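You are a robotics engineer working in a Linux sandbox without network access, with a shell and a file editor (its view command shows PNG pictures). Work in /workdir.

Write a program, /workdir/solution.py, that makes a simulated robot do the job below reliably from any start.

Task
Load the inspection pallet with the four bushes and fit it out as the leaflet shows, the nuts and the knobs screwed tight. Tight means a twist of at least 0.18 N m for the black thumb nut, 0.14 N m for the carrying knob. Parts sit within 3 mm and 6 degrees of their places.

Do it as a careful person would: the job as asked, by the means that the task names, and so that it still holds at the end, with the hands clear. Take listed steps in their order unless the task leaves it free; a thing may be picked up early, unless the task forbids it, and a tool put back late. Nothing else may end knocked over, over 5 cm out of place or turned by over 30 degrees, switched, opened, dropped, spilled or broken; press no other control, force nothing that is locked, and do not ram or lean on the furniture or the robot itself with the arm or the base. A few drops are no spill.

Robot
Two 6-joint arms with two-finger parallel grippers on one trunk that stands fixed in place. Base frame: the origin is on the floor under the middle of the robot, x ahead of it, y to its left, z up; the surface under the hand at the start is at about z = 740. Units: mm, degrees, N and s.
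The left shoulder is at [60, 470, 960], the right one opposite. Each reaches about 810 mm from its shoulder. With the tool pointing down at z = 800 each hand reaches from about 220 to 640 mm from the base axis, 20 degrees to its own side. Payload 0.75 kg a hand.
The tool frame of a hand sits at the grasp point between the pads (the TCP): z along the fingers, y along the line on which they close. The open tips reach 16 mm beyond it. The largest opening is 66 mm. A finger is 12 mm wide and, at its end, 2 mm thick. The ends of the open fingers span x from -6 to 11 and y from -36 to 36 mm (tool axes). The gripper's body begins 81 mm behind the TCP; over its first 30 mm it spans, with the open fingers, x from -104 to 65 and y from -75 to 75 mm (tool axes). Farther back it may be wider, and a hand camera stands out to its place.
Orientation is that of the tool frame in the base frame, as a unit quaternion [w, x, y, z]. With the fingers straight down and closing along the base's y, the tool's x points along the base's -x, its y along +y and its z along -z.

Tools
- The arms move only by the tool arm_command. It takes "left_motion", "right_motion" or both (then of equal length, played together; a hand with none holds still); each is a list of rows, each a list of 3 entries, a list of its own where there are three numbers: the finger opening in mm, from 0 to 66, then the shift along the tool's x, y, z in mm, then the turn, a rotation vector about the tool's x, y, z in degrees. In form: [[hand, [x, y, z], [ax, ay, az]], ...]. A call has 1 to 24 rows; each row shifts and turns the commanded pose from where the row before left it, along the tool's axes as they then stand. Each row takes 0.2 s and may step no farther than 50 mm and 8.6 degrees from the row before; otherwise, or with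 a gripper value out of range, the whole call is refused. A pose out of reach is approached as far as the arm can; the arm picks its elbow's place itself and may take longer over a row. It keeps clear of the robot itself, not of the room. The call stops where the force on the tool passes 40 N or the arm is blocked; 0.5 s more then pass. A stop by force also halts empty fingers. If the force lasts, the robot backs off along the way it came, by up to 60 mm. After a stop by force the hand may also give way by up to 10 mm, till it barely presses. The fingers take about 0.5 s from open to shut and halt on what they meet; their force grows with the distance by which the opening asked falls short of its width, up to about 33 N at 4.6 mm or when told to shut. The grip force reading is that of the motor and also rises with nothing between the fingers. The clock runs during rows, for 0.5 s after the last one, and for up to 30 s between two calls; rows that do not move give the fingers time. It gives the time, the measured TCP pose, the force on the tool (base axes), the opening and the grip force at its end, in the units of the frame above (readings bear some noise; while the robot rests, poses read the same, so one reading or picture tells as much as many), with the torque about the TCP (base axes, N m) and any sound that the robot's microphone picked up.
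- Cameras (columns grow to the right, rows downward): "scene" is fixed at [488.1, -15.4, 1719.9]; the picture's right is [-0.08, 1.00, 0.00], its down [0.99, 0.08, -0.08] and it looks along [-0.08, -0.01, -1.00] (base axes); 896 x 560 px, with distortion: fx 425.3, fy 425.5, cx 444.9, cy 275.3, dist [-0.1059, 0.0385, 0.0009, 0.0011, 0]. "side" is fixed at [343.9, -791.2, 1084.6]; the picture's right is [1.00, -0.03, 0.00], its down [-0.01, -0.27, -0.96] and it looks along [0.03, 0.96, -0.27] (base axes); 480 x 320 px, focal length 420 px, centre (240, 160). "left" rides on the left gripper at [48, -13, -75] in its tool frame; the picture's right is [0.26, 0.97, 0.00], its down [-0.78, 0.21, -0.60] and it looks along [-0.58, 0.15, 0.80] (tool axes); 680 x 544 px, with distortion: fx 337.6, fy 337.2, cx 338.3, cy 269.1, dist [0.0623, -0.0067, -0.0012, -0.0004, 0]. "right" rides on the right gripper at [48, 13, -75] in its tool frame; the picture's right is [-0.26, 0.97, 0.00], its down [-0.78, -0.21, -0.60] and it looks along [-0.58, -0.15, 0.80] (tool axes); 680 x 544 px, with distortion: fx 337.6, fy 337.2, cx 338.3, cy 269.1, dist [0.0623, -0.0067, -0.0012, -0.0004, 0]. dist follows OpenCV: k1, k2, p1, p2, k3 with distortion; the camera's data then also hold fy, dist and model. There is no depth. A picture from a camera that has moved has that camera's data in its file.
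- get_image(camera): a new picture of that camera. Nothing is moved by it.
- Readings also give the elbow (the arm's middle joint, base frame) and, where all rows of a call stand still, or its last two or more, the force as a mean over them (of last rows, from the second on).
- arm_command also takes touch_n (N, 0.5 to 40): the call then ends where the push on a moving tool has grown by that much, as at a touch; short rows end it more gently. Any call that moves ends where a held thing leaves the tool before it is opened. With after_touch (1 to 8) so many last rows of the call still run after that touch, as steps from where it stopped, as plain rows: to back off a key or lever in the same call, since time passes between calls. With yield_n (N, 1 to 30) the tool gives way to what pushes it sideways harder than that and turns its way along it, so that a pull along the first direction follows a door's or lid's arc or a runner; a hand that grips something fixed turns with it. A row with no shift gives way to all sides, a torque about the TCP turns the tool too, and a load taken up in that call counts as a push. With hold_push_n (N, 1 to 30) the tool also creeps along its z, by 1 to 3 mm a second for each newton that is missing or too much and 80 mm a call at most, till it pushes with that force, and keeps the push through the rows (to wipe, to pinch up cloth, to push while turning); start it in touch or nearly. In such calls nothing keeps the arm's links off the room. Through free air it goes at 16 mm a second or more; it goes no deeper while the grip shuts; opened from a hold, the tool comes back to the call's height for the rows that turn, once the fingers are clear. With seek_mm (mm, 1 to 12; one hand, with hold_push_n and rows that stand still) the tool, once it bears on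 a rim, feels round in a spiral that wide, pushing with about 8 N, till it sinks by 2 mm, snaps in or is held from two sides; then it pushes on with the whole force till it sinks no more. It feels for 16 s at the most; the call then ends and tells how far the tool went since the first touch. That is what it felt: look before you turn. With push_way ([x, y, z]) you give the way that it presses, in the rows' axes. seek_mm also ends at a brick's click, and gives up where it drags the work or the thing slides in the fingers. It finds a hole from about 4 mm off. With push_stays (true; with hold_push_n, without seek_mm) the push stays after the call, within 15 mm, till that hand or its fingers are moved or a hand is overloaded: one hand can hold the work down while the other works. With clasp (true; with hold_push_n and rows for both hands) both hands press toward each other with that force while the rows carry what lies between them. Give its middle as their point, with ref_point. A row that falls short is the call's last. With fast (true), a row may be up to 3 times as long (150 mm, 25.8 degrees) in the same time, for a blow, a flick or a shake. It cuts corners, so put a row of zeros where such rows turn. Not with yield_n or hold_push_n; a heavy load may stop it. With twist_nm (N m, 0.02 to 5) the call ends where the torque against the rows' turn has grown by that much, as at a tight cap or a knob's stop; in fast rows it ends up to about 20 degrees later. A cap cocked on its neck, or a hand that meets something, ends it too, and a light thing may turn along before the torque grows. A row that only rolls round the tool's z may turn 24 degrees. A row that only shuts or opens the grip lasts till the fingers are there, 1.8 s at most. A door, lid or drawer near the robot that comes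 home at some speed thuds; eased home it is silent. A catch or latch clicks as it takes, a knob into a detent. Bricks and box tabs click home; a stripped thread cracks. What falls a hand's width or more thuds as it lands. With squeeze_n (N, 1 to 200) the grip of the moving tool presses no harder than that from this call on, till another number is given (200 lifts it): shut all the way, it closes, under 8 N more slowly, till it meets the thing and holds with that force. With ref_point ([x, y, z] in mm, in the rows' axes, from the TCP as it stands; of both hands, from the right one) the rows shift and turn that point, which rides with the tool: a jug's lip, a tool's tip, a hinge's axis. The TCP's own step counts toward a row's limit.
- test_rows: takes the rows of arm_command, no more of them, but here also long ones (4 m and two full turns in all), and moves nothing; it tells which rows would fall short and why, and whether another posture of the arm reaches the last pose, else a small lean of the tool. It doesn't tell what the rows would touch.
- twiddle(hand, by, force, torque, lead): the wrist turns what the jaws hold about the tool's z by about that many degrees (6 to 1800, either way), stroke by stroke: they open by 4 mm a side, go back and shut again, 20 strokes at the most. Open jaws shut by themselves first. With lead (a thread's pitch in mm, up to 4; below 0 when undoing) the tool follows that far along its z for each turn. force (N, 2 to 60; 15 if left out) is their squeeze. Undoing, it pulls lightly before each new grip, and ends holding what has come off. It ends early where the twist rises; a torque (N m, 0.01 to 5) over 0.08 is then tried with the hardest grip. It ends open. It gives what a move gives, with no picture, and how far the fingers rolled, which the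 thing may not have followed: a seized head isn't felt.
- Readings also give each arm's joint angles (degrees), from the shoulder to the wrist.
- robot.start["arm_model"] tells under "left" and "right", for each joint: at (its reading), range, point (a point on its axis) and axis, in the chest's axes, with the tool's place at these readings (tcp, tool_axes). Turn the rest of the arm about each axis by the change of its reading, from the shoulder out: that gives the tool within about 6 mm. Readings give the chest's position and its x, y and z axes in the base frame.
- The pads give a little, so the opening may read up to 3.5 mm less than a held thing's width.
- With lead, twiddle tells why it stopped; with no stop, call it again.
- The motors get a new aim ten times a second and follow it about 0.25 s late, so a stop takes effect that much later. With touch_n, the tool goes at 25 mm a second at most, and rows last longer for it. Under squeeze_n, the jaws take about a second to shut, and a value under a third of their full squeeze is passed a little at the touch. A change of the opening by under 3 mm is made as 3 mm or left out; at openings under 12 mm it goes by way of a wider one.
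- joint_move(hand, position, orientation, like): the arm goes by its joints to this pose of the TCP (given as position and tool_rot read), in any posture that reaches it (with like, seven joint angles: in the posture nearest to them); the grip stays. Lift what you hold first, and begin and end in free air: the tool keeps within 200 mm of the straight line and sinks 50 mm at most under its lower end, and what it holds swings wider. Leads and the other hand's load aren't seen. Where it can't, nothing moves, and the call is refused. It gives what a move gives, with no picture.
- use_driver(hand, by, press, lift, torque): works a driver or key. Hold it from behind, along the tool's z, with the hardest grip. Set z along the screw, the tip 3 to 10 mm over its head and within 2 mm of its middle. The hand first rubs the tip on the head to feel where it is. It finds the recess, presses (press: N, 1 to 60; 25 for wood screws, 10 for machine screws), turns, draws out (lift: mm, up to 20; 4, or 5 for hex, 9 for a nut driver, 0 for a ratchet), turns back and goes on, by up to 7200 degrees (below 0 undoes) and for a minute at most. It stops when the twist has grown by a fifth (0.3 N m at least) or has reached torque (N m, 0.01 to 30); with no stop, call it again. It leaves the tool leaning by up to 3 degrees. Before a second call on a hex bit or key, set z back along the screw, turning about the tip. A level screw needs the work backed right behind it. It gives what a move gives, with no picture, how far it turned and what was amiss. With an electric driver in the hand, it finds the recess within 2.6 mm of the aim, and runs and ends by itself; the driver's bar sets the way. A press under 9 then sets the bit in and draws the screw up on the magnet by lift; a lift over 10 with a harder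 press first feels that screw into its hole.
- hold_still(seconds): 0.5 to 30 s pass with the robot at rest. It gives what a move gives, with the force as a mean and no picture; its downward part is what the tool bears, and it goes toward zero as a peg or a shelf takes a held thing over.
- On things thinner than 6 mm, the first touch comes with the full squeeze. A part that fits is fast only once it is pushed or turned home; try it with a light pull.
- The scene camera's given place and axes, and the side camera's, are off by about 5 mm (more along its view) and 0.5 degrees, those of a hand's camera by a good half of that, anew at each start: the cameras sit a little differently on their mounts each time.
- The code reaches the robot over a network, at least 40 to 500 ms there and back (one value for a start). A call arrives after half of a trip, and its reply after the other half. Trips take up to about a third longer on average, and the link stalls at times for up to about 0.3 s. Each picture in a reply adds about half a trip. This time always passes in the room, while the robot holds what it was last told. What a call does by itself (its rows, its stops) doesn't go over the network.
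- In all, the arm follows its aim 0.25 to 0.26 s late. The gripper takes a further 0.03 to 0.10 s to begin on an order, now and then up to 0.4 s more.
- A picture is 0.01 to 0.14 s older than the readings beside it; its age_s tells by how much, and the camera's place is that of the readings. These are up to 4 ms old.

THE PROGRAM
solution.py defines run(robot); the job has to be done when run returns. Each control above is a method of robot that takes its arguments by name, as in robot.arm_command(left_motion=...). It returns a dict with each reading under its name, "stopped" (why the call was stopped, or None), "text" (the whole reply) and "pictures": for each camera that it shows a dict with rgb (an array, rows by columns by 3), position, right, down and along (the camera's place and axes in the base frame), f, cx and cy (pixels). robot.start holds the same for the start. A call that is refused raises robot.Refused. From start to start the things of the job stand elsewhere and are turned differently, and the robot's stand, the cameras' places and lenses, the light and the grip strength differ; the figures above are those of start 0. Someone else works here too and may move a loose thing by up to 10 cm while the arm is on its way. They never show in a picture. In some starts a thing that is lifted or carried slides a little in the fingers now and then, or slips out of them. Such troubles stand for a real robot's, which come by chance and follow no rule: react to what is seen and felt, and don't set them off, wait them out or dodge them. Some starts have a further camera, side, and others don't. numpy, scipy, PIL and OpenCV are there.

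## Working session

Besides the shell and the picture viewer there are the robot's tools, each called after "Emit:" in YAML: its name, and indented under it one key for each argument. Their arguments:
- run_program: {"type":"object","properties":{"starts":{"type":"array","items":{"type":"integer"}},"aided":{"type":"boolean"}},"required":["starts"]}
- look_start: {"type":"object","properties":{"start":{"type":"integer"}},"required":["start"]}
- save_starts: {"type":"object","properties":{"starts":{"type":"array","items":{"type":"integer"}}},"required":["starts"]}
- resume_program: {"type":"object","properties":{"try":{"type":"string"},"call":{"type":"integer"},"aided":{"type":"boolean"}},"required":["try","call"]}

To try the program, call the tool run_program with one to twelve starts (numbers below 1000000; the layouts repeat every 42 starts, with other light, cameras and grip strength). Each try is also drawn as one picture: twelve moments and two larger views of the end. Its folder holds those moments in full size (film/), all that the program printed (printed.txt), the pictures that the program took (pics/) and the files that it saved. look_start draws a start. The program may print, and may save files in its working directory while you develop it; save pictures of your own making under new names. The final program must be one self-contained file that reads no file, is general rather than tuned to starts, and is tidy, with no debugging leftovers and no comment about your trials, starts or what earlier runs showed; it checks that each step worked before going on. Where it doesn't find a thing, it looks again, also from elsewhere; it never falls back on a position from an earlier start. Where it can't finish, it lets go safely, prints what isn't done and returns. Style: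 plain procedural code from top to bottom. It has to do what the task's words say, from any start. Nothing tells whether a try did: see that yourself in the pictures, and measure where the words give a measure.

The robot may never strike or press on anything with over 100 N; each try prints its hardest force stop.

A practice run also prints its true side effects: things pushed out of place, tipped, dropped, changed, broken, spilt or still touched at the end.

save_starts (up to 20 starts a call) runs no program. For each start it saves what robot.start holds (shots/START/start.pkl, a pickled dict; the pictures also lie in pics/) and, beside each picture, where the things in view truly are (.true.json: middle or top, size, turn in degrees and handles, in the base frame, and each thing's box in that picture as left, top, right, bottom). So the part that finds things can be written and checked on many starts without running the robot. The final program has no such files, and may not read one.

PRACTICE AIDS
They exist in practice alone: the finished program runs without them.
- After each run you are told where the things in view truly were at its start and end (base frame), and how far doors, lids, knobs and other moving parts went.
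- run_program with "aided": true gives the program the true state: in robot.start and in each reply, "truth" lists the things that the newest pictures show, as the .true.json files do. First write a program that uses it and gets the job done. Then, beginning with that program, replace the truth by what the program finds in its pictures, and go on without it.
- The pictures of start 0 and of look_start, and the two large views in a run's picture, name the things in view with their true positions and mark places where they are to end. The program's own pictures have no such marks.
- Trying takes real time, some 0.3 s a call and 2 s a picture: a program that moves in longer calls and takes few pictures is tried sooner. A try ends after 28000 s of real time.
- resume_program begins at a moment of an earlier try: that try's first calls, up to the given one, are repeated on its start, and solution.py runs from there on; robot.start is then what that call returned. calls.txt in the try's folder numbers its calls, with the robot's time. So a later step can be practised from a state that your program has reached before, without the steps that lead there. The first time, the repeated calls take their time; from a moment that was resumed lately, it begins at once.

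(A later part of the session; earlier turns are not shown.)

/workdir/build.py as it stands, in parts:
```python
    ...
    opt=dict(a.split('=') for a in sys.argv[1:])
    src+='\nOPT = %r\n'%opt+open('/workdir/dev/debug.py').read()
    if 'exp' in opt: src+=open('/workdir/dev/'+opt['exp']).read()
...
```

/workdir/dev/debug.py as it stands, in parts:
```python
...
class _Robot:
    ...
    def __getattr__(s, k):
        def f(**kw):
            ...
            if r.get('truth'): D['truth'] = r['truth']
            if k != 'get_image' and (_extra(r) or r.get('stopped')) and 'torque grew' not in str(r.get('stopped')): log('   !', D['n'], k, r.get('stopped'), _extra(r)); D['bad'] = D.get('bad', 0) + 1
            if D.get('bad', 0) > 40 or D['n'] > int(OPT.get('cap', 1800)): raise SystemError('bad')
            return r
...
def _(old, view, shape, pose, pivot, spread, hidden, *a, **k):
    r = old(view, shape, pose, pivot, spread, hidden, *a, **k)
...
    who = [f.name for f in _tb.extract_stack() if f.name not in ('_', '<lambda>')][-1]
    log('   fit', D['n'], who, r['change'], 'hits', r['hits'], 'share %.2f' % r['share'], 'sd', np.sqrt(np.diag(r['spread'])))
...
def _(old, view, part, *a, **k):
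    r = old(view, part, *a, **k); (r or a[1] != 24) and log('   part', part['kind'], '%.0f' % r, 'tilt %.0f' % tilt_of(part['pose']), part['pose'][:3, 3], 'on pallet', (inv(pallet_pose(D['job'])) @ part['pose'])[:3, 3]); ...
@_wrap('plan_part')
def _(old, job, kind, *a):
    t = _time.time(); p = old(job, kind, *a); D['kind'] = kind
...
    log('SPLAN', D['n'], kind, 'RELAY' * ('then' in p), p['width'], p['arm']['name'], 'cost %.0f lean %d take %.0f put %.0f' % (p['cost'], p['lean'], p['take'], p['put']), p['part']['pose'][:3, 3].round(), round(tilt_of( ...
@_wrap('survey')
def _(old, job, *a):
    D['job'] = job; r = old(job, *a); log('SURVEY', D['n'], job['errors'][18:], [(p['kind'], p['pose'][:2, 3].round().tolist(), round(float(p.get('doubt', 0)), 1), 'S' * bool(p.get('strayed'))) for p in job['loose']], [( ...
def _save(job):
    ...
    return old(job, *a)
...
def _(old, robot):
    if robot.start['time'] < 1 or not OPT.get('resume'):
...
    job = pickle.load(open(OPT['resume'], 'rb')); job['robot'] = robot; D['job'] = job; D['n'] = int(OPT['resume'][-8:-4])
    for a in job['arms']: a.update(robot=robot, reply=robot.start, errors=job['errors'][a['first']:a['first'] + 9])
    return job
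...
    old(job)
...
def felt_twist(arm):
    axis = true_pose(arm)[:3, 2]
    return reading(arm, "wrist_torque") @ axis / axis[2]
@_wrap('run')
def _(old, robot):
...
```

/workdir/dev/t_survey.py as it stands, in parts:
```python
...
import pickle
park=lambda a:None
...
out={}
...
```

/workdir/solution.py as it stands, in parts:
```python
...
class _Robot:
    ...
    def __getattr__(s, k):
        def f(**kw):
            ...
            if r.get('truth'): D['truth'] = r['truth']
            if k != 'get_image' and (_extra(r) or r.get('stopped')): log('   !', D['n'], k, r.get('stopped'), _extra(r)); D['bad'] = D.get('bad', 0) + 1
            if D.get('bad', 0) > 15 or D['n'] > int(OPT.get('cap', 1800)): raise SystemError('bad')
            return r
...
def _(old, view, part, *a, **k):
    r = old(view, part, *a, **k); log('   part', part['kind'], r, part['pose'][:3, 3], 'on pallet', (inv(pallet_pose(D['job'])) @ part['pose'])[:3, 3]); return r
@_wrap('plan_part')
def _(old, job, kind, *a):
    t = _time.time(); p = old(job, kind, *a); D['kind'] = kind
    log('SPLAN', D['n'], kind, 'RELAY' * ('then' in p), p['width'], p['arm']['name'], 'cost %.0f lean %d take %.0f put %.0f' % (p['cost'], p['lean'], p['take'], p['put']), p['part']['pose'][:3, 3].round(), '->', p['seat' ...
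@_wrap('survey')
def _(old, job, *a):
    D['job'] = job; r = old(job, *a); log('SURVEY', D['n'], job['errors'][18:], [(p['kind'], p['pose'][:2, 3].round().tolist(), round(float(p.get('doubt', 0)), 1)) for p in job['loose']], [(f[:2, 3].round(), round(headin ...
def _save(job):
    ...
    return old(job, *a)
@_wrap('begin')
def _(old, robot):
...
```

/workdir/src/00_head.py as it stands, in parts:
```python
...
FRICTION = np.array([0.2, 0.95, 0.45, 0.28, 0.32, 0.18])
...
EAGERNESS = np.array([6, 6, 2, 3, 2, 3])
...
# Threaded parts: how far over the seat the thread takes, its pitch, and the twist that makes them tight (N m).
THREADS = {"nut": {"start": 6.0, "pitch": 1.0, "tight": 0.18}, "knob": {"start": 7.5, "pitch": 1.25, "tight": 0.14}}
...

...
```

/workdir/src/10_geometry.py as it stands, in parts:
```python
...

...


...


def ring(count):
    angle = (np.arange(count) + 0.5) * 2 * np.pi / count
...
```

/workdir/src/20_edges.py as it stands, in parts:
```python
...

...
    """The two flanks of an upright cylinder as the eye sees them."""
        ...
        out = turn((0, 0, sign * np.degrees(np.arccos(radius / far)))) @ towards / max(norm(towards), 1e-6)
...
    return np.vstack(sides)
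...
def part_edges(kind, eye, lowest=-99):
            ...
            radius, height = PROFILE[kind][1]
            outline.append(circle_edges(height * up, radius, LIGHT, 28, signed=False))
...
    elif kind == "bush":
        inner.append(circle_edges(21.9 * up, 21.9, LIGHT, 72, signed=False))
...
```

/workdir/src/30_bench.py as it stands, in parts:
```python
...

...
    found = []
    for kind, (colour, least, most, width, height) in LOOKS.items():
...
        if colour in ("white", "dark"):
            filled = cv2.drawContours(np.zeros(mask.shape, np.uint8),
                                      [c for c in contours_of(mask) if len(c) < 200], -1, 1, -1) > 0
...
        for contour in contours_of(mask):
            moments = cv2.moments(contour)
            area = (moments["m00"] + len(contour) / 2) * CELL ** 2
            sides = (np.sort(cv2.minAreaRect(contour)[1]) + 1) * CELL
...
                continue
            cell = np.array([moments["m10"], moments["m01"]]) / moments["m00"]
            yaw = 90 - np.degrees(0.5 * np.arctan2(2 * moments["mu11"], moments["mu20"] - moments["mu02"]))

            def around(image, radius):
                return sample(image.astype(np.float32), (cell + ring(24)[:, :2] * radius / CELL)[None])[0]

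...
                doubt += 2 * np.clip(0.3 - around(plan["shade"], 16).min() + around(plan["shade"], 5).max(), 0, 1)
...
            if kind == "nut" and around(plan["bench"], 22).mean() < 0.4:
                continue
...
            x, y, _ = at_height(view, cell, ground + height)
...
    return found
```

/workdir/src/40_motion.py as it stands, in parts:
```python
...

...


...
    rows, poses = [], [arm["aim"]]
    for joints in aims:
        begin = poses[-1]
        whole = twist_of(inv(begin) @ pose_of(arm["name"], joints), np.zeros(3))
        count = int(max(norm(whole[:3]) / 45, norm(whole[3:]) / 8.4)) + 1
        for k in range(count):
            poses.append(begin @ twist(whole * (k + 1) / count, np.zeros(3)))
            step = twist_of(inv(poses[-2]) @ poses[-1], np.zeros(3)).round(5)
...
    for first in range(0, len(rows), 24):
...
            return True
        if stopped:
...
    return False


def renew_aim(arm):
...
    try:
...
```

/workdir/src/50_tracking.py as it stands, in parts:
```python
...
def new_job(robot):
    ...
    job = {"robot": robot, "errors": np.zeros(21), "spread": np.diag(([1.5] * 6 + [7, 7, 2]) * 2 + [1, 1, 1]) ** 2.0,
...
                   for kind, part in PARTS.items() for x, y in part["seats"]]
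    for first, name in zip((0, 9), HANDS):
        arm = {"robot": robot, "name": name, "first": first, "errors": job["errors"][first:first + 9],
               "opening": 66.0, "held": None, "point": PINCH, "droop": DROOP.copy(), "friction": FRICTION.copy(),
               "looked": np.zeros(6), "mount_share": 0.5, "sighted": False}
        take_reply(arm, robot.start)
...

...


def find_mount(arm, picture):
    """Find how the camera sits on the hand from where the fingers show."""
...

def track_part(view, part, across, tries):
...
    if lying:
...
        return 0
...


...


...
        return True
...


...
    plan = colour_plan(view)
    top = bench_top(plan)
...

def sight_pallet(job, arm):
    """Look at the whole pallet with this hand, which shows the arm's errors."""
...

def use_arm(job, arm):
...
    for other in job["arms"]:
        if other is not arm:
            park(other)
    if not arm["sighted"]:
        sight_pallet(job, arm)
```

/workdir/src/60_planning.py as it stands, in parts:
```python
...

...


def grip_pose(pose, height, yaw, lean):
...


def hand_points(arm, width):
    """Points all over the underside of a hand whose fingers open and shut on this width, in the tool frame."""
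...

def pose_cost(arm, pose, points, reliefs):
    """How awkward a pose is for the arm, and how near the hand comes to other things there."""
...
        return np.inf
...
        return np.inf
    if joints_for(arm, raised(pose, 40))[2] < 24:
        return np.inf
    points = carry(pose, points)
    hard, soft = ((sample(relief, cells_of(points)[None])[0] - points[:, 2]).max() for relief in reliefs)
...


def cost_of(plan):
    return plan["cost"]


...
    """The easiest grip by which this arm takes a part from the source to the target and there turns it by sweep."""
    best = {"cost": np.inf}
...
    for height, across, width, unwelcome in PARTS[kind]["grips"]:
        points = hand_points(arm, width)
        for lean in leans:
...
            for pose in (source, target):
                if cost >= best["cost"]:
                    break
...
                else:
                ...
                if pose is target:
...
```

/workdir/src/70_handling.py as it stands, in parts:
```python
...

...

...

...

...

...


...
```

```bash
cd /workdir; python3 - <<'E'
import sys; sys.path.insert(0,'dev')
from ed import *
rep('00','DROOP = np.array([0, 0.7, -0.3, 0.2, 0.3, -0.1])','DROOP = np.array([0, 1.2, 0.2, 0, 0.2, 0])',
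'''THREADS = {"nut": {"start": 6.0, "pitch": 1.0, "tight": 0.18}, "knob": {"start": 7.5, "pitch": 1.25, "tight": 0.14}}
''','''THREADS = {"nut": {"start": 6.0, "pitch": 1.0, "tight": 0.18}, "knob": {"start": 7.5, "pitch": 1.25, "tight": 0.14}}
# The tilts at which a part that has fallen can come to rest.
RESTS = {"mandrel": (51, 90, 117, 180), "bush": (90,), "clamp": (90,), "nut": (90, 180), "knob": (77, 90, 180), "ball": (90,)}
''')
rep('10','''def ring(count):''','''def fallen(pose):
    return tilt_of(pose) > 20


def tipped(yaw, tilt):
    """Axes that are turned to this heading and then tipped about their own x."""
    return turn((0, 0, yaw)) @ turn((tilt, 0, 0))


def ring(count):''')
rep('20','''            outline.append(circle_edges(height * up, radius, LIGHT, 28, signed=False))
''','''            outline.append(circle_edges(height * up, radius, LIGHT, 28, signed=False))
            if towards[2] < 0.6 * far:
                outline.append(flank_edges(height * up, radius, -height, eye, LIGHT, 12, signed=False))
                outline.append(flank_edges(0 * up, *PROFILE[kind][4], eye, LIGHT, 14, signed=False))
''','def flank_edges(foot, radius, height, eye, channel, count):','def flank_edges(foot, radius, height, eye, channel, count, signed=True):',
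'''        sides.append(line_edges(foot + radius * out, foot + radius * out + (0, 0, height), out, channel, count))''',
'''        start = foot + radius * out
        sides.append(line_edges(start, start + (0, 0, height), out, channel, count, signed))''')
cut('30','def find_parts',None,'''def find_parts(view, plan, barred, on_slab, on_rack):
    """Blobs that have the colour and about the size of a part, each with its kind, its pose and a measure of doubt."""
    found = []
    for kind, (colour, least, most, width, height) in LOOKS.items():
        mask = plan[colour] & ~barred & ~(on_slab & (colour == "dark"))
        if colour in ("white", "dark"):
            filled = cv2.drawContours(np.zeros(mask.shape, np.uint8),
                                      [c for c in contours_of(mask) if len(c) < 200], -1, 1, -1) > 0
            mask = morph(mask | filled, cv2.MORPH_OPEN, 8 if kind == "bush" else 4)
        for contour in contours_of(mask):
            moments = cv2.moments(contour)
            area = (moments["m00"] + len(contour) / 2) * CELL ** 2
            sides = (np.sort(cv2.minAreaRect(contour)[1]) + 1) * CELL
            if not (0.6 * least < area < 1.3 * most and 0.4 * width < sides[0] < width + 9 and sides[1] < 70):
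                continue
            cell = np.array([moments["m10"], moments["m01"]]) / moments["m00"]
            yaw = 90 - np.degrees(0.5 * np.arctan2(2 * moments["mu11"], moments["mu20"] - moments["mu02"]))

            def around(image, radius):
                return sample(image.astype(np.float32), (cell + ring(24)[:, :2] * radius / CELL)[None])[0]

            doubt = min(abs(sides[0] - width) / 8 + (not least < area < most), 1.2)
            doubt += 1 - around(plan["bench"] | on_slab, sides[1] / 2 + 9).mean()
            if kind == "bush" and sides[0] > 0.75 * width:
                doubt += 2 * np.clip(0.3 - around(plan["shade"], 16).min() + around(plan["shade"], 5).max(), 0, 1)
            if kind == "ball" and not around(on_rack, 0).any():
                doubt += 1.2
            if kind == "nut" and around(plan["bench"], 22).mean() < 0.4:
                continue
            ground = DECK - 0.5 if around(on_slab, 0).any() else TABLE
            x, y, _ = at_height(view, cell, ground + height)
            found.append({"kind": kind, "pose": upright(x, y, ground, yaw), "doubt": doubt, "cell": cell})
    return found
''')
cut('40','def play(arm','def renew_aim','''def lose_aim(arm):
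    """At the start and after a stop, the commanded pose is known only roughly."""
    arm["aim"], arm["astray"] = pose_of(arm["name"], arm["joints"] - arm["droop"]), True


def play(arm, aims, **limit):
    """Command the arm through these joint angles. Tells whether a limit on the twist ended the move."""
    rows, poses = [], [arm["aim"]]
    for joints in aims:
        begin = poses[-1]
        whole = twist_of(inv(begin) @ pose_of(arm["name"], joints), np.zeros(3))
        count = int(max(norm(whole[:3]) / 45, norm(whole[3:]) / 8.4)) + 1
        for k in range(count):
            poses.append(begin @ twist(whole * (k + 1) / count, np.zeros(3)))
            step = twist_of(inv(poses[-2]) @ poses[-1], np.zeros(3)).round(5)
            rows.append([float(arm["opening"]), step[:3].tolist(), step[3:].tolist()])
    for first in range(0, len(rows), 24):
        take_reply(arm, arm["robot"].arm_command(**{arm["name"] + "_motion": rows[first:first + 24]}, **limit))
        arm["aim"], stopped = poses[min(first + 24, len(rows))], arm["reply"]["stopped"]
        if stopped or "out of reach" in arm["reply"]["text"]:
            lose_aim(arm)
        if stopped and "torque grew" in stopped:
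            return True
        if stopped:
            raise Trouble(stopped.split(";")[0])
    return False


''')
rep('40','''"""After a stop the commanded pose is known only roughly; in free air it can be set anew."""''','''"""In free air, set the commanded pose anew."""''')
rep('50','''           "loose": [], "fitted": [], "boards": [], "rack": None, "arms": []}
''','''           "loose": [], "fitted": [], "boards": [], "rack": None, "arms": [], "misses": []}
    job["open"] = [{"kind": kind, "place": upright(x, y, part["level"], 90), "entry": part["entry"], "turned": 0.0}
                   for kind, part in PARTS.items() for x, y in part["seats"]]
''',''', "sighted": False, "astray": False}''',''', "sighted": False}''','''        arm["aim"] = read_pose(arm)
        arm["given_mount"] = arm["mount"] = inv(arm["aim"]) @ view_of(robot.start["pictures"][name])["pose"]
''','''        lose_aim(arm)
        arm["given_mount"] = arm["mount"] = inv(read_pose(arm)) @ view_of(robot.start["pictures"][name])["pose"]
        find_mount(arm, robot.start["pictures"][name])
''','''def find_mount(arm, picture):''','''def open_seats(job, kind):
    return [seat for seat in job["open"] if seat["kind"] == kind]


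def find_mount(arm, picture):''')
cut('50','def track_part','def sight_pallet','''def track_part(view, part, across, tries):
    """Fit a part near where it is thought to rest. Gives how well it shows there, or 0 if it is not found."""
    kind, lying = part["kind"], fallen(part["pose"])
    middle = np.array([0, 0, 0.6 * PARTS[kind]["top"]])
    spread = [across, across, 0.4 * across + 0.5, 0.4, 0.4, across if kind == "clamp" else 0.1]
    if lying:
        spread[3:] = 2, 2, 1.5 * across
    fit = best_fit(view, lambda eye: part_edges(kind, eye, -99 * lying), part["pose"], carry(part["pose"], middle),
                   np.diag(spread) ** 2.0, view["hidden"], tries, 0.85)
    if fit["hits"] < 30 or fit["share"] < 0.62:
        return 0
    tilt = tilt_of(fit["pose"]) * lying
    axes = tipped(heading(fit["pose"][:, 2]) + 90 if 0 < tilt < 160 else heading(fit["pose"][:, 0]), tilt)
    part["pose"] = frame(carry(fit["pose"], middle) - axes @ middle, axes)
    return fit["hits"] * fit["share"] ** 3


def resting(kind, spot, yaw, tilt):
    """The pose of a part that lies over this spot."""
    points = part_points(kind) @ tipped(yaw, tilt).T
    return frame(spot - np.r_[(points.max(0) + points.min(0))[:2] / 2, points[:, 2].min()], tipped(yaw, tilt))


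def search_part(view, part):
    """Find a part that the survey showed; one that has strayed may rest in any way."""
    if not part.get("strayed") and (track_part(view, part, 6, 40) or track_part(view, part, 14, 150)):
        return True
    kind, spot = part["kind"], part["pose"][:3, 3]
    guesses = [dict(part, pose=resting(kind, spot, yaw, tilt)) for tilt in RESTS[kind] for yaw in range(0, 360, 24)]
    merits = [track_part(view, guess, 8, 24) for guess in guesses]
    standing = track_part(view, part, 12, 150)
    if max(merits) > standing:
        part["pose"] = guesses[np.argmax(merits)]["pose"]
    part["strayed"] = False
    return max(merits) + standing > 0


def find_furniture(job, view):
    """Find the pallet, the rack and the leaflet in the picture from above."""
    plan = colour_plan(view)
    top = bench_top(plan)
    pallet, score = find_slab(view, plan, PALLET, plan["dark"] & top)
    if score < 0.6:
        raise Trouble("the pallet is not seen")
    labels = [sample(view["rgb"], project(view, carry(pallet, [[(x, side * y, 0) for x in range(-20, 21, 2)]
                                                              for y in range(56, 66)]))).mean() for side in (-1, 1)]
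    place = np.r_[pallet[:2, 3], heading(pallet[:, 0]) + 180 * np.argmax(labels)]
    shift = wrapped(place - job["errors"][18:], np.array([1e4, 1e4, 180]))
    if job["rack"] is None:
        job["errors"][18:] = place
    elif norm(shift * (1, 1, 2)) > 12:
        job["errors"][18:] += shift
        job["spread"][18:, 18:] += np.diag([5, 5, 2]) ** 2
        for arm in job["arms"]:
            arm["sighted"] = False
    on_pallet = slab_mask(pallet, PALLET, 4)
    job["rack"] = find_slab(view, plan, RACK, (plan["dark"] + 2.0 * plan["blue"]) * (top & ~on_pallet))[0]
    job["slabs"] = on_pallet | slab_mask(job["rack"], RACK, 4)
    outlines = find_boards(top & ~plan["bench"] & ~morph(job["slabs"], cv2.MORPH_DILATE, 8))
    job["boards"] = [foot_of(view, outline) for outline in outlines]
    job["barred"] = np.any([outline_mask(outline) for outline in outlines] + [~morph(top, cv2.MORPH_DILATE, 24)], 0)
    job["top"], job["free"] = top, morph(plan["bench"], cv2.MORPH_CLOSE, 10)
    return plan


def spot_parts(job, view):
    """All that may be a loose part in this picture."""
    for seat in job["fitted"]:
        blot(view["hidden"], view, carry(seat_pose(job, seat), part_points(seat["kind"], 0)), 1)
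    return find_parts(view, colour_plan(view), job["barred"], job["slabs"], slab_mask(job["rack"], RACK, 4))


def count_near(part, others, reach):
    return sum(other["kind"] == part["kind"] and norm((other["pose"] - part["pose"])[:2, 3]) < reach for other in others)


def choose_parts(job, found):
    """For each open seat, the likeliest of the parts found. What was there all along, or sought in vain, is doubtful."""
    def doubt(part):
        at_first = sample(job["clutter"], part["cell"][None, None])[0, 0] if "clutter" in job else 0
        return part["doubt"] + 2 * at_first + count_near(part, job["misses"], 12)

    chosen = [part for part in job["loose"] if "seat" in part]
    for part in sorted(found, key=doubt):
        if count_near(part, chosen, np.inf) < len(open_seats(job, part["kind"])) and not count_near(part, chosen, 24):
            chosen.append(dict(part, doubt=doubt(part), strayed=not count_near(part, job.get("first", [part]), 5)))
    job["loose"] = [part for part in chosen if part.get("doubt", 0) < 3.5]


def survey(job):
    """With both arms out of the way, find everything from above; if a part is missing, look with the hands as well."""
    for arm in job["arms"]:
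        park(arm)
    view = view_of(job["robot"].get_image(camera="scene")["pictures"]["scene"])
    plan = find_furniture(job, view)
    found = spot_parts(job, view)
    choose_parts(job, found)
    for arm, y in product(job["arms"], (330, 90)):
        if len(job["loose"]) == len(job["open"]) or any(each["held"] for each in job["arms"]):
            break
        use_arm(job, arm)
        travel(arm, frame((380, np.sign(SHOULDER[arm["name"]][1]) * y, 960), tool_axes(0, 0)))
        found += [dict(part, doubt=part["doubt"] + 0.5) for part in spot_parts(job, hand_view(arm))]
        choose_parts(job, found)
    taken = np.any([slab_mask(part["pose"], (76, 76)) for part in job["loose"]], 0)
    job["free"] |= taken & job["top"]
    if "first" not in job:
        job["first"] = [dict(part) for part in job["loose"]]
        clutter = np.where(job["slabs"], plan["white"], ~plan["bench"]) & ~taken
        job["clutter"] = morph(clutter, cv2.MORPH_DILATE, 2).astype(np.float32)


''')
s=open(F('50')).read()+'''

def use_arm(job, arm):
    """Get the other arm out of the way and this one's errors measured."""
    for other in job["arms"]:
        if other is not arm:
            park(other)
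    if not arm["sighted"]:
        sight_pallet(job, arm)
'''
open(F('50'),'w').write(s)
cut('60','def grip_pose','def hand_points','''def slant_of(axes):
    """How far the fingers point from straight down."""
    return 180 - tilt_of(axes)


def grip_pose(pose, height, yaw, lean):
    """The tool's pose on a part, by the heading and lean that it has once the part stands."""
    axes = turn(pose[:3, 0] * tilt_of(pose)) @ tool_axes(yaw, lean)
    return raised(frame(carry(pose, (0, 0, height)) - axes @ PINCH, axes), min(slant_of(axes) / 16, 2.4))


''')
cut('60','def pose_cost',None,'''def pose_cost(arm, pose, points, reliefs):
    """How awkward a pose is for the arm, and how near the hand comes to other things there."""
    slant = slant_of(pose)
    if slant > 70:
        return np.inf
    _, lift, bend, swivel, pitch, roll = np.abs(joints_for(arm, pose))
    if lift > 67 or not 29 < bend < 150 or swivel > 100 or not 22 < pitch < 118 or roll > 150:
        return np.inf
    if joints_for(arm, raised(pose, 40))[2] < 24:
        return np.inf
    points = carry(pose, points)
    hard, soft = ((sample(relief, cells_of(points)[None])[0] - points[:, 2]).max() for relief in reliefs)
    return (max(56 - bend, 0) ** 2 / 25 + max(40 - bend, 0) + max(36 - pitch, 0) + (swivel + roll) / 20
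            + 0.15 * slant + 0.015 * max(slant - 20, 0) ** 2
            + np.clip(25 * hard, 0, 100 + max(hard, 0)) + np.clip(2 * soft, 0, 10))


def cost_of(plan):
    return plan["cost"]


def plan_move(arm, kind, source, target, reliefs, sweep):
    """The easiest grip by which this arm takes a part from the source to the target and there turns it by sweep."""
    best = {"cost": np.inf}
    leans, swing = (range(-180, 180, 5), 150) if fallen(source) else (LEANS, 100)
    for height, across, width, unwelcome in PARTS[kind]["grips"]:
        points = hand_points(arm, width)
        for lean in leans:
            cost, yaws = unwelcome, []
            for pose in (source, target):
                if cost >= best["cost"]:
                    break
                if kind == "clamp" or fallen(pose):
                    choices = heading(pose[:, 0]) + (across if kind == "clamp" else 90) + np.array([0, 180])
                else:
                    choices = heading(pose[:3, 3] - SHOULDER[arm["name"]]) + np.arange(swing, -swing - 1, -10)
                costs = [pose_cost(arm, grip_pose(pose, height, yaw, lean), points, reliefs) for yaw in choices]
                if pose is target:
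                    costs = [max(costs[k:k + sweep // 10 + 1]) for k in range(len(costs) - sweep // 10)]
                cost += min(costs)
                yaws.append(choices[np.argmin(costs)])
            if cost < best["cost"]:
                best = {"cost": cost, "arm": arm, "lean": lean, "height": height, "width": width,
                        "take": yaws[0], "put": yaws[1]}
    return best


def easiest(job, part, seats, reliefs):
    """The easiest move of the part to one of these seats, by either arm."""
    plans = [{"cost": np.inf, "seat": seats[0] if seats else None}]
    for arm, seat in product(job["arms"], seats):
        sweep = FIRST_TURN if part["kind"] in THREADS and seat["entry"] else 0
        plans.append(dict(plan_move(arm, part["kind"], part["pose"], seat_pose(job, seat), reliefs, sweep), seat=seat))
    return dict(min(plans, key=cost_of), part=part)


def by_way_of(job, part, stops, seats, reliefs, best):
    """The move to one of the stops, if going on from there to one of the seats is easier than the best plan so far."""
    for stop in stops:
        plan = easiest(job, part, [stop], reliefs)
        if plan["cost"] + 35 < best["cost"]:
            onward = easiest(job, dict(part, pose=seat_pose(job, stop)), seats, reliefs)
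            best = min(best, dict(plan, cost=plan["cost"] + 35 + onward["cost"], then=onward["seat"]), key=cost_of)
    return best


def bench_spots(job, hands, without=None):
    """Free spots on the bench that these hands reach well."""
    room = morph(job["free"] & (relief_of(job, without)[0] <= TABLE), cv2.MORPH_ERODE, 36)
    spots, chosen = GRID[room] * (1, 1, 0) + (0, 0, TABLE), []
    while len(spots) and len(chosen) < 3:
        chosen.append(spots[np.max([np.abs(norm(spots - SHOULDER[name], axis=1) - 450) for name in hands], 0).argmin()])
        spots = spots[norm(spots - chosen[-1], axis=1) > 50]
    return chosen


def bench_stop(job, kind, pose):
    return {"kind": kind, "place": inv(pallet_pose(job)) @ pose, "entry": 0}


def plan_righting(job, part):
    """How to stand a fallen part up, or else to lay it so that this can be done."""
    kind, reliefs = part["kind"], relief_of(job, part)
    spots = [spot for name in HANDS for spot in bench_spots(job, [name], part)]
    stands = open_seats(job, kind) if PARTS[kind]["foot"] < 0 else [bench_stop(job, kind, upright(*spot)) for spot in spots]
    best = easiest(job, part, stands, reliefs)
    if best["cost"] > 95:
        lays = [bench_stop(job, kind, resting(kind, spot, yaw, RESTS[kind][0])) for spot in spots for yaw in range(0, 360, 60)]
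        best = by_way_of(job, part, lays, stands, reliefs, best)
    return best


def plan_part(job, kind):
    """Which loose part goes to which seat next, by which hand and grip; or where it is set down for another grip."""
    pegged, seats = PARTS[kind]["foot"] < 0, open_seats(job, kind)
    parts = [part for part in job["loose"] if part["kind"] == kind]
    if not parts:
        raise Trouble(f"no loose {kind} is seen")
    for part in parts:
        if fallen(part["pose"]):
            return plan_righting(job, part)
        if any(part.get("seat") is seat for seat in seats):
            return easiest(job, part, [part["seat"]], relief_of(job, part))
    parts = [(part, relief_of(job, part)) for part in [part for part in parts if part.get("strayed")] or parts]
    plans = [[easiest(job, part, [seat], reliefs) for part, reliefs in parts] for seat in seats]
    pairs = zip(*linear_sum_assignment([[min(plan["cost"], 150) for plan in row] for row in plans]))
    best = (max if pegged else min)((plans[row][column] for row, column in pairs), key=cost_of)
    if best["cost"] > 50:
        target = best["seat"]
        stops = [seat for seat in seats if seat is not target]
        if not pegged:
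            stops = [bench_stop(job, kind, upright(*spot)) for spot in bench_spots(job, HANDS)]
        for part, reliefs in parts:
            best = by_way_of(job, part, stops, [target], reliefs, best)
    return best


def plan_strokes(job, seat):
    """The arm, the lean and the first and last heading of a long and easy stroke round a threaded part."""
    pose, reliefs = seat_pose(job, seat), relief_of(job, seat)
    height, _, width, _ = PARTS[seat["kind"]]["grips"][0]
    rounds = []
    for arm, lean in product(job["arms"], LEANS):
        points = hand_points(arm, width + 2)
        yaws = heading(pose[:3, 3] - SHOULDER[arm["name"]]) + np.arange(150, -151, -5)
        rounds.append((arm, lean, yaws, [pose_cost(arm, grip_pose(pose, height, yaw, lean), points, reliefs) for yaw in yaws]))
    for limit, enough in ((24, 80), (32, 70), (42, 55), (54, 40), (70, 30), (99, 15)):
        best = {"cost": 0, "first": 0, "last": 0}
        for arm, lean, yaws, costs in rounds:
            total = 0
            for yaw, cost in zip(yaws, costs):
                if total >= 0:
                    total, first = 0, yaw
                total += cost - limit
                best = min(best, {"cost": total, "arm": arm, "lean": lean, "first": first, "last": yaw}, key=cost_of)
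        if best["first"] - best["last"] >= enough:
            return dict(best, height=height)
    raise Trouble(f"there is no room to turn the {seat['kind']}")


def plan_deep_strokes(job, seat):
    """Short strokes on a nut with the fingers reaching down astride its clamp, which gives them a better hold."""
    pose, reliefs = seat_pose(job, seat), relief_of(job, seat)
    height, _, width, _ = PARTS["nut"]["grips"][0]
    plans = []
    for arm, lean, middle in product(job["arms"], range(0, 40, 4), heading(pose[:, 0]) + np.array([0, 180])):
        ahead = heading(pose[:3, 3] - SHOULDER[arm["name"]])
        first, last = ahead + wrapped(middle - ahead) + (10, -10)
        cost = max(pose_cost(arm, grip_pose(pose, height, yaw, lean), hand_points(arm, width), reliefs) for yaw in (first, last))
        plans.append({"cost": cost, "arm": arm, "lean": lean, "first": first, "last": last, "height": -4.5 - lean / 16})
    return min(plans, key=cost_of)
''')
rep('00','# The tilts at which','FIRST_TURN = 40\n# The tilts at which')
cut('70','def use_arm','def holding_pose','''def take(job, plan):
    """Look at the part, grip it and lift it; but leave it if it turns out to need another plan."""
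    arm, part = plan["arm"], plan["part"]
    kind, tilt = part["kind"], tilt_of(part["pose"])
    across = plan["take"] - heading(part["pose"][:, 0])

    def goal(above):
        return raised(grip_pose(part["pose"], plan["height"], heading(part["pose"][:, 0]) + across, plan["lean"]), above)

    def seen_from(back):
        travel(arm, shifted(goal(clear + 12), -back * goal(0)[:3, 2]))
        return search_part(hand_view(arm), part)

    clear = carry(part["pose"], part_points(kind))[:, 2].max() - carry(part["pose"], (0, 0, plan["height"]))[2] + 14
    arm["opening"] = min(plan["width"] + 26, 66)
    job["loose"] = [other for other in job["loose"] if other is not part]
    if not (seen_from(28) or seen_from(70)):
        job["misses"].append(part)
        raise Trouble(f"the {kind} is not where it was")
    if "seat" not in part and count_as_fitted(job, part):
        return
    if abs(tilt_of(part["pose"]) - tilt) > 15:
        job["loose"].append(part)
        return
    arm["opening"] = min(plan["width"] + (20 if kind == "knob" else 14), 66)
    travel(arm, goal(clear), goal(clear)[2, 3])
    if not (track_part(hand_view(arm), part, 1.5, 6) or track_part(hand_view(arm), part, 5, 40)):
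        raise Trouble(f"the {kind} is not where it was")
    settle(arm, goal(clear), 2.5, 8)
    steer(arm, goal(3), 4)
    for _ in range(4):
        settle(arm, goal(0), 1.0, 1.5)
        set_grip(arm, 0)
        if norm(miss_of(arm, goal(-0.5))) < 3 and grips(arm, plan["width"]):
            break
        if reading(arm, "opening") < plan["width"] / 2:
            raise Trouble(f"the {kind} was gone when the fingers closed")
        set_grip(arm, plan["width"] + 12)
    else:
        raise Trouble(f"the fingers did not close well on the {kind}")
    in_hand = inv(true_pose(arm)) @ part["pose"]
    in_hand[1, 3] -= carry(in_hand, (0, 0, plan["height"]))[1]
    arm["held"] = dict(plan, kind=kind, pose=in_hand)
    follow(arm, line_to(arm, raised(true_pose(arm), 22), 4))


def count_as_fitted(job, part):
    """If the part is seen to sit in an open seat, close that seat."""
    kind = part["kind"]
    for seat in open_seats(job, kind):
        place = inv(seat_pose(job, seat)) @ part["pose"]
        askew = fallen(place) or kind == "clamp" and abs(wrapped(heading(place[:, 0]), 180)) > 4
        if norm(place[:2, 3]) < 4.5 and place[2, 3] < rest_height(seat) + 3 and not askew:
            job["open"] = [other for other in job["open"] if other is not seat]
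            job["fitted"].append(seat)
            return True
    return False


def rest_height(seat):
    """How far over its seat a part rests: a threaded one is higher until it has been turned down."""
    if seat["kind"] not in THREADS or not seat["entry"]:
        return 0.0
    return max(THREADS[seat["kind"]]["start"] - THREADS[seat["kind"]]["pitch"] * seat["turned"] / 360, 0)


def grips(arm, width):
    return -5.5 < reading(arm, "opening") - width < 2


''')
cut('70','def holding_pose','def feel_in','''def holding_pose(arm, target, yaw):
    """The tool pose that sets the held part at the target, with the fingers heading about this way."""
    from_part = inv(arm["held"]["pose"])
    spin = wrapped(yaw + 90 - heading(target[:, 0]) - heading(from_part[:, 1]))
    if arm["held"]["kind"] == "clamp":
        spin = 180 * round(spin / 180)
    return target @ upright(0, 0, 0, spin) @ from_part


''')
cut('70','def let_go',None,'''def let_go(arm, wider=14):
    """Take the push off and open the fingers."""
    follow(arm, [arm["joints"]], False)
    set_grip(arm, reading(arm, "opening") + wider)
    arm["held"], arm["point"] = None, PINCH


def leave(job, arm, seat):
    """Let go of the part, draw the hand up and see where the part has come to rest."""
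    kind = seat["kind"]
    let_go(arm, 18 if kind in THREADS else 14)
    for clear in (22, 40, 65):
        part = {"kind": kind, "pose": raised(seat_pose(job, seat), rest_height(seat))}
        top = carry(seat_pose(job, seat), part_points(kind))[:, 2].max()
        steer(arm, raised(true_pose(arm), top + rest_height(seat) + clear - working_point(arm)[2]))
        view = hand_view(arm)
        track_pallet(job, arm, view)
        part["pose"] = raised(seat_pose(job, seat), rest_height(seat))
        if track_part(view, part, clear / 15, clear // 3):
            log('S done', D['n'], kind, clear, (inv(seat_pose(job, seat)) @ part['pose'])[:3, 3], truth_near(job, seat))  # DBG
            return part
    raise Trouble(f"the {kind} is not where it was put")


# ---------------------------------------------------------------- screwing

def stance(arm):
    """The heading and the lean of the tool."""
    pose = true_pose(arm)
    ahead = heading(pose[:3, 3] - SHOULDER[arm["name"]])
    return np.array([ahead + wrapped(heading(pose[:, 1]) - 90 - ahead), -np.degrees(np.arcsin(pose[2, 0]))])


def stroke(arm, seat, angle, step, push=0.0, limit=None):
    """Turn what the fingers hold clockwise about its stud. Tells whether the twist rose to the limit (N m)."""
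    begin, centre, before = true_pose(arm), working_point(arm), stance(arm)[0]
    path = [joints_for(arm, twist(np.r_[0, 0, 0, 0, 0, -each], centre) @ begin)
            for each in np.linspace(0, angle, int(angle / step) + 2)[1:]]
    reached = play(arm, aims_for(arm, path), twist_nm=limit) if limit else follow(arm, path, False, push)
    seat["turned"] += wrapped(before - stance(arm)[0])
    log('S stroke', D['n'], limit, reached, round(seat["turned"]), 'tw %.2f' % felt_twist(arm), carry(inv(seat_pose(job_of(), seat)), working_point(arm)).round(1), state(arm), truth_near(job_of(), seat))  # DBG
    return reached


def start_thread(arm, seat):
    """Turn the held part a little on its stud, so that the thread takes."""
    for _ in range(3):
        stroke(arm, seat, FIRST_TURN / 3, 3, push=3.0)
        if arm["joints"][2] < 34:
            break


def reach_for(job, seat, plan):
    """Bring the open hand over a threaded part."""
    arm = plan["arm"]
    height, _, width, _ = PARTS[seat["kind"]]["grips"][0]
    use_arm(job, arm)
    arm["opening"] = width + 16
    travel(arm, grip_pose(seat_pose(job, seat), height + 30, plan["first"], plan["lean"]), TRANSIT - 20)
    if not track_pallet(job, arm, hand_view(arm)):
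        sight_pallet(job, arm)
        travel(arm, grip_pose(seat_pose(job, seat), height + 30, plan["first"], plan["lean"]))


def regrip(job, seat, plan):
    """Swing the open fingers back round a threaded part, look at it, and grip it again."""
    arm, kind, first = plan["arm"], seat["kind"], (plan["first"], plan["lean"])
    height, _, width, _ = PARTS[kind]["grips"][0]
    way = np.linspace(stance(arm), first, int(np.abs(first - stance(arm)).max() / (8 - plan["lean"] / 12)) + 2)
    follow(arm, [joints_for(arm, grip_pose(seat_pose(job, seat), rest_height(seat) + height + 5, *each)) for each in way],
           not arm["astray"])
    view = hand_view(arm)
    track_pallet(job, arm, view)
    part = {"kind": kind, "pose": raised(seat_pose(job, seat), rest_height(seat))}
    track_part(view, part, 1.5, 6)
    if plan["height"] < 0:
        steer(arm, grip_pose(part["pose"], plan["height"] + 3, *first), 3)
    settle(arm, grip_pose(part["pose"], plan["height"], *first), 1.2, 1.8)
    set_grip(arm, 0)
    if not grips(arm, width):
        raise Trouble(f"the fingers did not close on the {kind}")


def run_down(job, seat, plan):
    """Turn a threaded part down to its seat."""
    sweep = plan["first"] - plan["last"]
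    pieces = int(sweep / max(110 - 4 * plan["lean"], 30)) + 1
    reach_for(job, seat, plan)
    while rest_height(seat) > 0.1:
        regrip(job, seat, plan)
        for _ in range(pieces):
            if rest_height(seat) > 0.1:
                stroke(plan["arm"], seat, sweep / pieces, max(8 - plan["lean"] / 5, 3))
        let_go(plan["arm"], 17)


def twist_to(job, seat, plan, limit, most):
    """Turn a threaded part on, by so many degrees at most, until its twist rises to the limit. Tells whether it did."""
    sweep = min(plan["first"] - plan["last"], 54)
    plan = dict(plan, first=(plan["first"] + plan["last"] + sweep) / 2)
    reach_for(job, seat, plan)
    for _ in range(int(most / sweep)):
        regrip(job, seat, plan)
        reached = stroke(plan["arm"], seat, sweep, min(sweep / 12, 3), limit=limit)
        let_go(plan["arm"], 20)
        if reached:
            return True
    return False


def screw_down(job, seat):
    """Run a threaded part down and twist it well beyond what makes it tight, or as hard as the fingers can."""
    kind, tight = seat["kind"], THREADS[seat["kind"]]["tight"]
    plan = plan_strokes(job, seat)
    log('S strokes', plan['arm']['name'], plan['lean'], plan['first'] - plan['last'])  # DBG
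    run_down(job, seat, plan)
    if not twist_to(job, seat, plan, 0.55 * tight, 720):
        raise Trouble(f"the {kind} does not come to a stop")
    deep = plan_deep_strokes(job, seat) if kind == "nut" else dict(plan, cost=0)
    log('S deep', deep['arm']['name'], deep['lean'], deep['cost'])  # DBG
    if not (deep["cost"] < 55 and all(twist_to(job, seat, deep, 1.5 * tight, 120) for _ in range(2))):
        twist_to(job, seat, plan, 3 * tight, 380)
        if not twist_to(job, seat, plan, tight, 110):
            print(f"The fingers slip on a {kind} before its twist reads {tight} N m.")
    seat["tight"] = True
''')
rep('70','''        part = {"kind": kind, "pose": raised(seat_pose(job, seat), rest_height(seat))}
        top =''','''        top =''','''        part["pose"] = raised(seat_pose(job, seat), rest_height(seat))
        if track_part(view, part, clear''','''        part = {"kind": kind, "pose": raised(seat_pose(job, seat), rest_height(seat))}
        if track_part(view, part, clear''')
cut('80','def begin',None,'''def fit_next(job):
    """Bring the next part to its seat, or to a stop on its way there."""
    kind = job["open"][0]["kind"]
    plan = next((arm["held"] for arm in job["arms"] if arm["held"]), None) or plan_part(job, kind)
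    if plan["cost"] == np.inf:
        job["misses"].append(plan["part"])
        raise Trouble(f"a {kind} is out of reach")
    arm, seat = plan["arm"], plan["seat"]
    use_arm(job, arm)
    if not arm["held"]:
        take(job, plan)
    if not arm["held"]:
        return
    put(job, arm, seat, plan["put"])
    if rest_height(seat):
        start_thread(arm, seat)
    part = leave(job, arm, seat)
    if "then" in plan or not seat["entry"]:
        job["loose"].append(dict(part, seat=plan.get("then")))
    elif not count_as_fitted(job, part):
        job["loose"].append(dict(part, seat=seat))


def slack(job):
    return [seat for seat in job["fitted"] if seat["kind"] in THREADS and not seat.get("tight")]


def take_stock(job):
    """Free the hands of what they should not grip, and find everything anew."""
    for arm in job["arms"]:
        if arm["opening"] == 0 and not (arm["held"] and grips(arm, arm["held"]["width"])):
            let_go(arm)
    survey(job)
    for arm in job["arms"]:
        if not arm["sighted"]:
            use_arm(job, arm)


def finish(job):
    """Set down whatever is still held and take the hands clear."""
    for arm in job["arms"]:
        if arm["held"] and grips(arm, arm["held"]["width"]):
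            held = arm["held"]
            stops = [bench_stop(job, held["kind"], resting(held["kind"], spot, 0, 0))
                     for spot in bench_spots(job, [arm["name"]])] + [bench_stop(job, held["kind"], held["part"]["pose"])]
            put(job, arm, stops[0], heading(seat_pose(job, stops[0])[:3, 3] - SHOULDER[arm["name"]]))
        if arm["opening"] == 0:
            let_go(arm)
        park(arm)


def run(robot):
    job = new_job(robot)
    sure, tries = False, 0
    while (job["open"] or slack(job)) and tries < 12:
        to_do = len(job["open"]), len(slack(job))
        try:
            if not sure:
                take_stock(job)
            sure = True
            if slack(job):
                screw_down(job, slack(job)[0])
            else:
                fit_next(job)
        except (Trouble, robot.Refused) as trouble:
            print(f"Trying again: {trouble}.")
            log('S TROUBLE', D['n'], trouble)  # DBG
            sure = False
        tries = tries + 1 if to_do == (len(job["open"]), len(slack(job))) else 0
    for _ in range(3):
        try:
            finish(job)
            break
        except (Trouble, robot.Refused) as trouble:
            print(f"While clearing the hands: {trouble}.")
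    for seat in job["open"]:
        print(f"Not done: a {seat['kind']} is not fitted.")
    for seat in slack(job):
        print(f"Not done: a {seat['kind']} is not tight.")
''')
cut('debug.py',"@_wrap('begin')","@_wrap('run')",'''@_wrap('new_job')
def _(old, robot):
    if robot.start['time'] < 1 or not OPT.get('resume'):
        job = D['job'] = old(robot); return job
    job = pickle.load(open(OPT['resume'], 'rb')); job['robot'] = robot; D['job'] = job; D['n'] = int(OPT['resume'][-8:-4])
    for a in job['arms']: a.update(robot=robot, reply=robot.start, errors=job['errors'][a['first']:a['first'] + 9])
    return job
@_wrap('take_stock')
def _(old, job):
    old(job)
    if 'only' in OPT and not job.get('cut'):
        job['open'] = [s for s in job['open'] if s['kind'] in OPT['only']]; job['cut'] = 1
def job_of(): return D['job']
def felt_twist(arm):
    axis = true_pose(arm)[:3, 2]
    return reading(arm, "wrist_torque") @ axis / axis[2]
''')
rep('debug.py',"""    t = _time.time(); p = old(job, kind, *a); D['kind'] = kind
""","""    t = _time.time(); p = old(job, kind, *a); D['kind'] = kind
    if p['cost'] == np.inf: log('SPLAN none', kind); return p
""","p['part']['pose'][:3, 3].round(), '->', p['seat']['place'][:3, 3],","p['part']['pose'][:3, 3].round(), round(tilt_of(p['part']['pose'])), '->', p['seat']['place'][:3, 3].round(), round(tilt_of(p['seat']['place'])),",
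"if k != 'get_image' and (_extra(r) or r.get('stopped')):","if k != 'get_image' and (_extra(r) or r.get('stopped')) and 'torque grew' not in str(r.get('stopped')):","D.get('bad', 0) > 15","D.get('bad', 0) > 40",
"    r = old(view, shape, pose, pivot, spread, hidden, *a, **k)\n","    r = old(view, shape, pose, pivot, spread, hidden, *a, **k)\n    if a[0] == 24 and r['share'] < 0.62: return r\n",
"r = old(view, part, *a, **k); log('   part'","r = old(view, part, *a, **k); (r or a[1] != 24) and log('   part'",
"part['kind'], r, part['pose'][:3, 3],","part['kind'], '%.0f' % r, 'tilt %.0f' % tilt_of(part['pose']), part['pose'][:3, 3],",
"round(float(p.get('doubt', 0)), 1))","round(float(p.get('doubt', 0)), 1), 'S' * bool(p.get('strayed')))")
E
sed -i 's/^park=lambda a:None/park=lambda a:None\ndef use_arm(*a): raise Exception("second look")/' dev/t_survey.py
python3 dev/t_survey.py /tmp/sv_new.pkl; python3 - <<'E'
import pickle,numpy as np
a=pickle.load(open('/tmp/sv_old.pkl','rb'));b=pickle.load(open('/tmp/sv_new.pkl','rb'))
print(len(a),len(b),[(s,len(v)) for s,v in a.items() if len(v)!=17])
for s in b:
    f=lambda A,B:[(k,p[:2].round().tolist(),round(d,1)) for k,p,d in A if not any(k==k2 and np.linalg.norm(p-p2)<4 for k2,p2,_ in B)]
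    if s in a and (f(a[s],b[s]) or f(b[s],a[s])): print(s,'old',f(a[s],b[s]),'new',f(b[s],a[s]))
E
```

```text
1 Exception('second look')
3 Exception('second look')
4 Exception('second look')
6 Exception('second look')
7 Exception('second look')
9 Exception('second look')
10 Exception('second look')
11 Exception('second look')
12 Exception('second look')
17 Exception('second look')
18 Exception('second look')
21 Exception('second look')
22 Exception('second look')
23 Exception('second look')
24 Exception('second look')
25 Exception('second look')
26 Exception('second look')
28 Exception('second look')
29 Exception('second look')
31 Exception('second look')
32 Exception('second look')
33 Exception('second look')
35 Exception('second look')
38 Exception('second look')
40 16 [(0, 16), (1, 16), (2, 16), (3, 15), (4, 12), (6, 16), (7, 16), (9, 14), (10, 16), (11, 9), (12, 16), (17, 15), (18, 15), (21, 14), (22, 15), (23, 15), (24, 16), (25, 16), (26, 12), (28, 16), (29, 16), (31, 14), (32, 13), (33, 8), (35, 16), (38, 16), (39, 16)]
0 old [] new [('clamp', [321.0, -56.0], np.float32(1.6))]
2 old [] new [('nut', [689.0, -585.0], np.float32(1.6))]
39 old [] new [('bush', [862.0, 285.0], np.float32(2.2))]
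```

```bash
cd /workdir; ls; wc -l src/* dev/debug.py; cat build.py
```

```text
build.py
dev
pics
runs
shots
solution.py
src
src_021
src_022
start0
v
   80 src/00_head.py
   99 src/10_geometry.py
  249 src/20_edges.py
  137 src/30_bench.py
  189 src/40_motion.py
  251 src/50_tracking.py
  190 src/60_planning.py
  265 src/70_handling.py
   83 src/80_run.py
  115 dev/debug.py
 1658 total
import glob,sys
src=''.join(open(f).read() for f in sorted(glob.glob('/workdir/src/[0-9]*.py')))
if sys.argv[1:]==['final']:
    src=''.join(l for l in src.splitlines(True) if not l.rstrip().endswith('# DBG'))
else:
    opt=dict(a.split('=') for a in sys.argv[1:])
    src+='\nOPT = %r\n'%opt+open('/workdir/dev/debug.py').read()
    if 'exp' in opt: src+=open('/workdir/dev/'+opt['exp']).read()
compile(src,'solution.py','exec');open('/workdir/solution.py','w').write(src);print(len(src.splitlines()),'lines')
```

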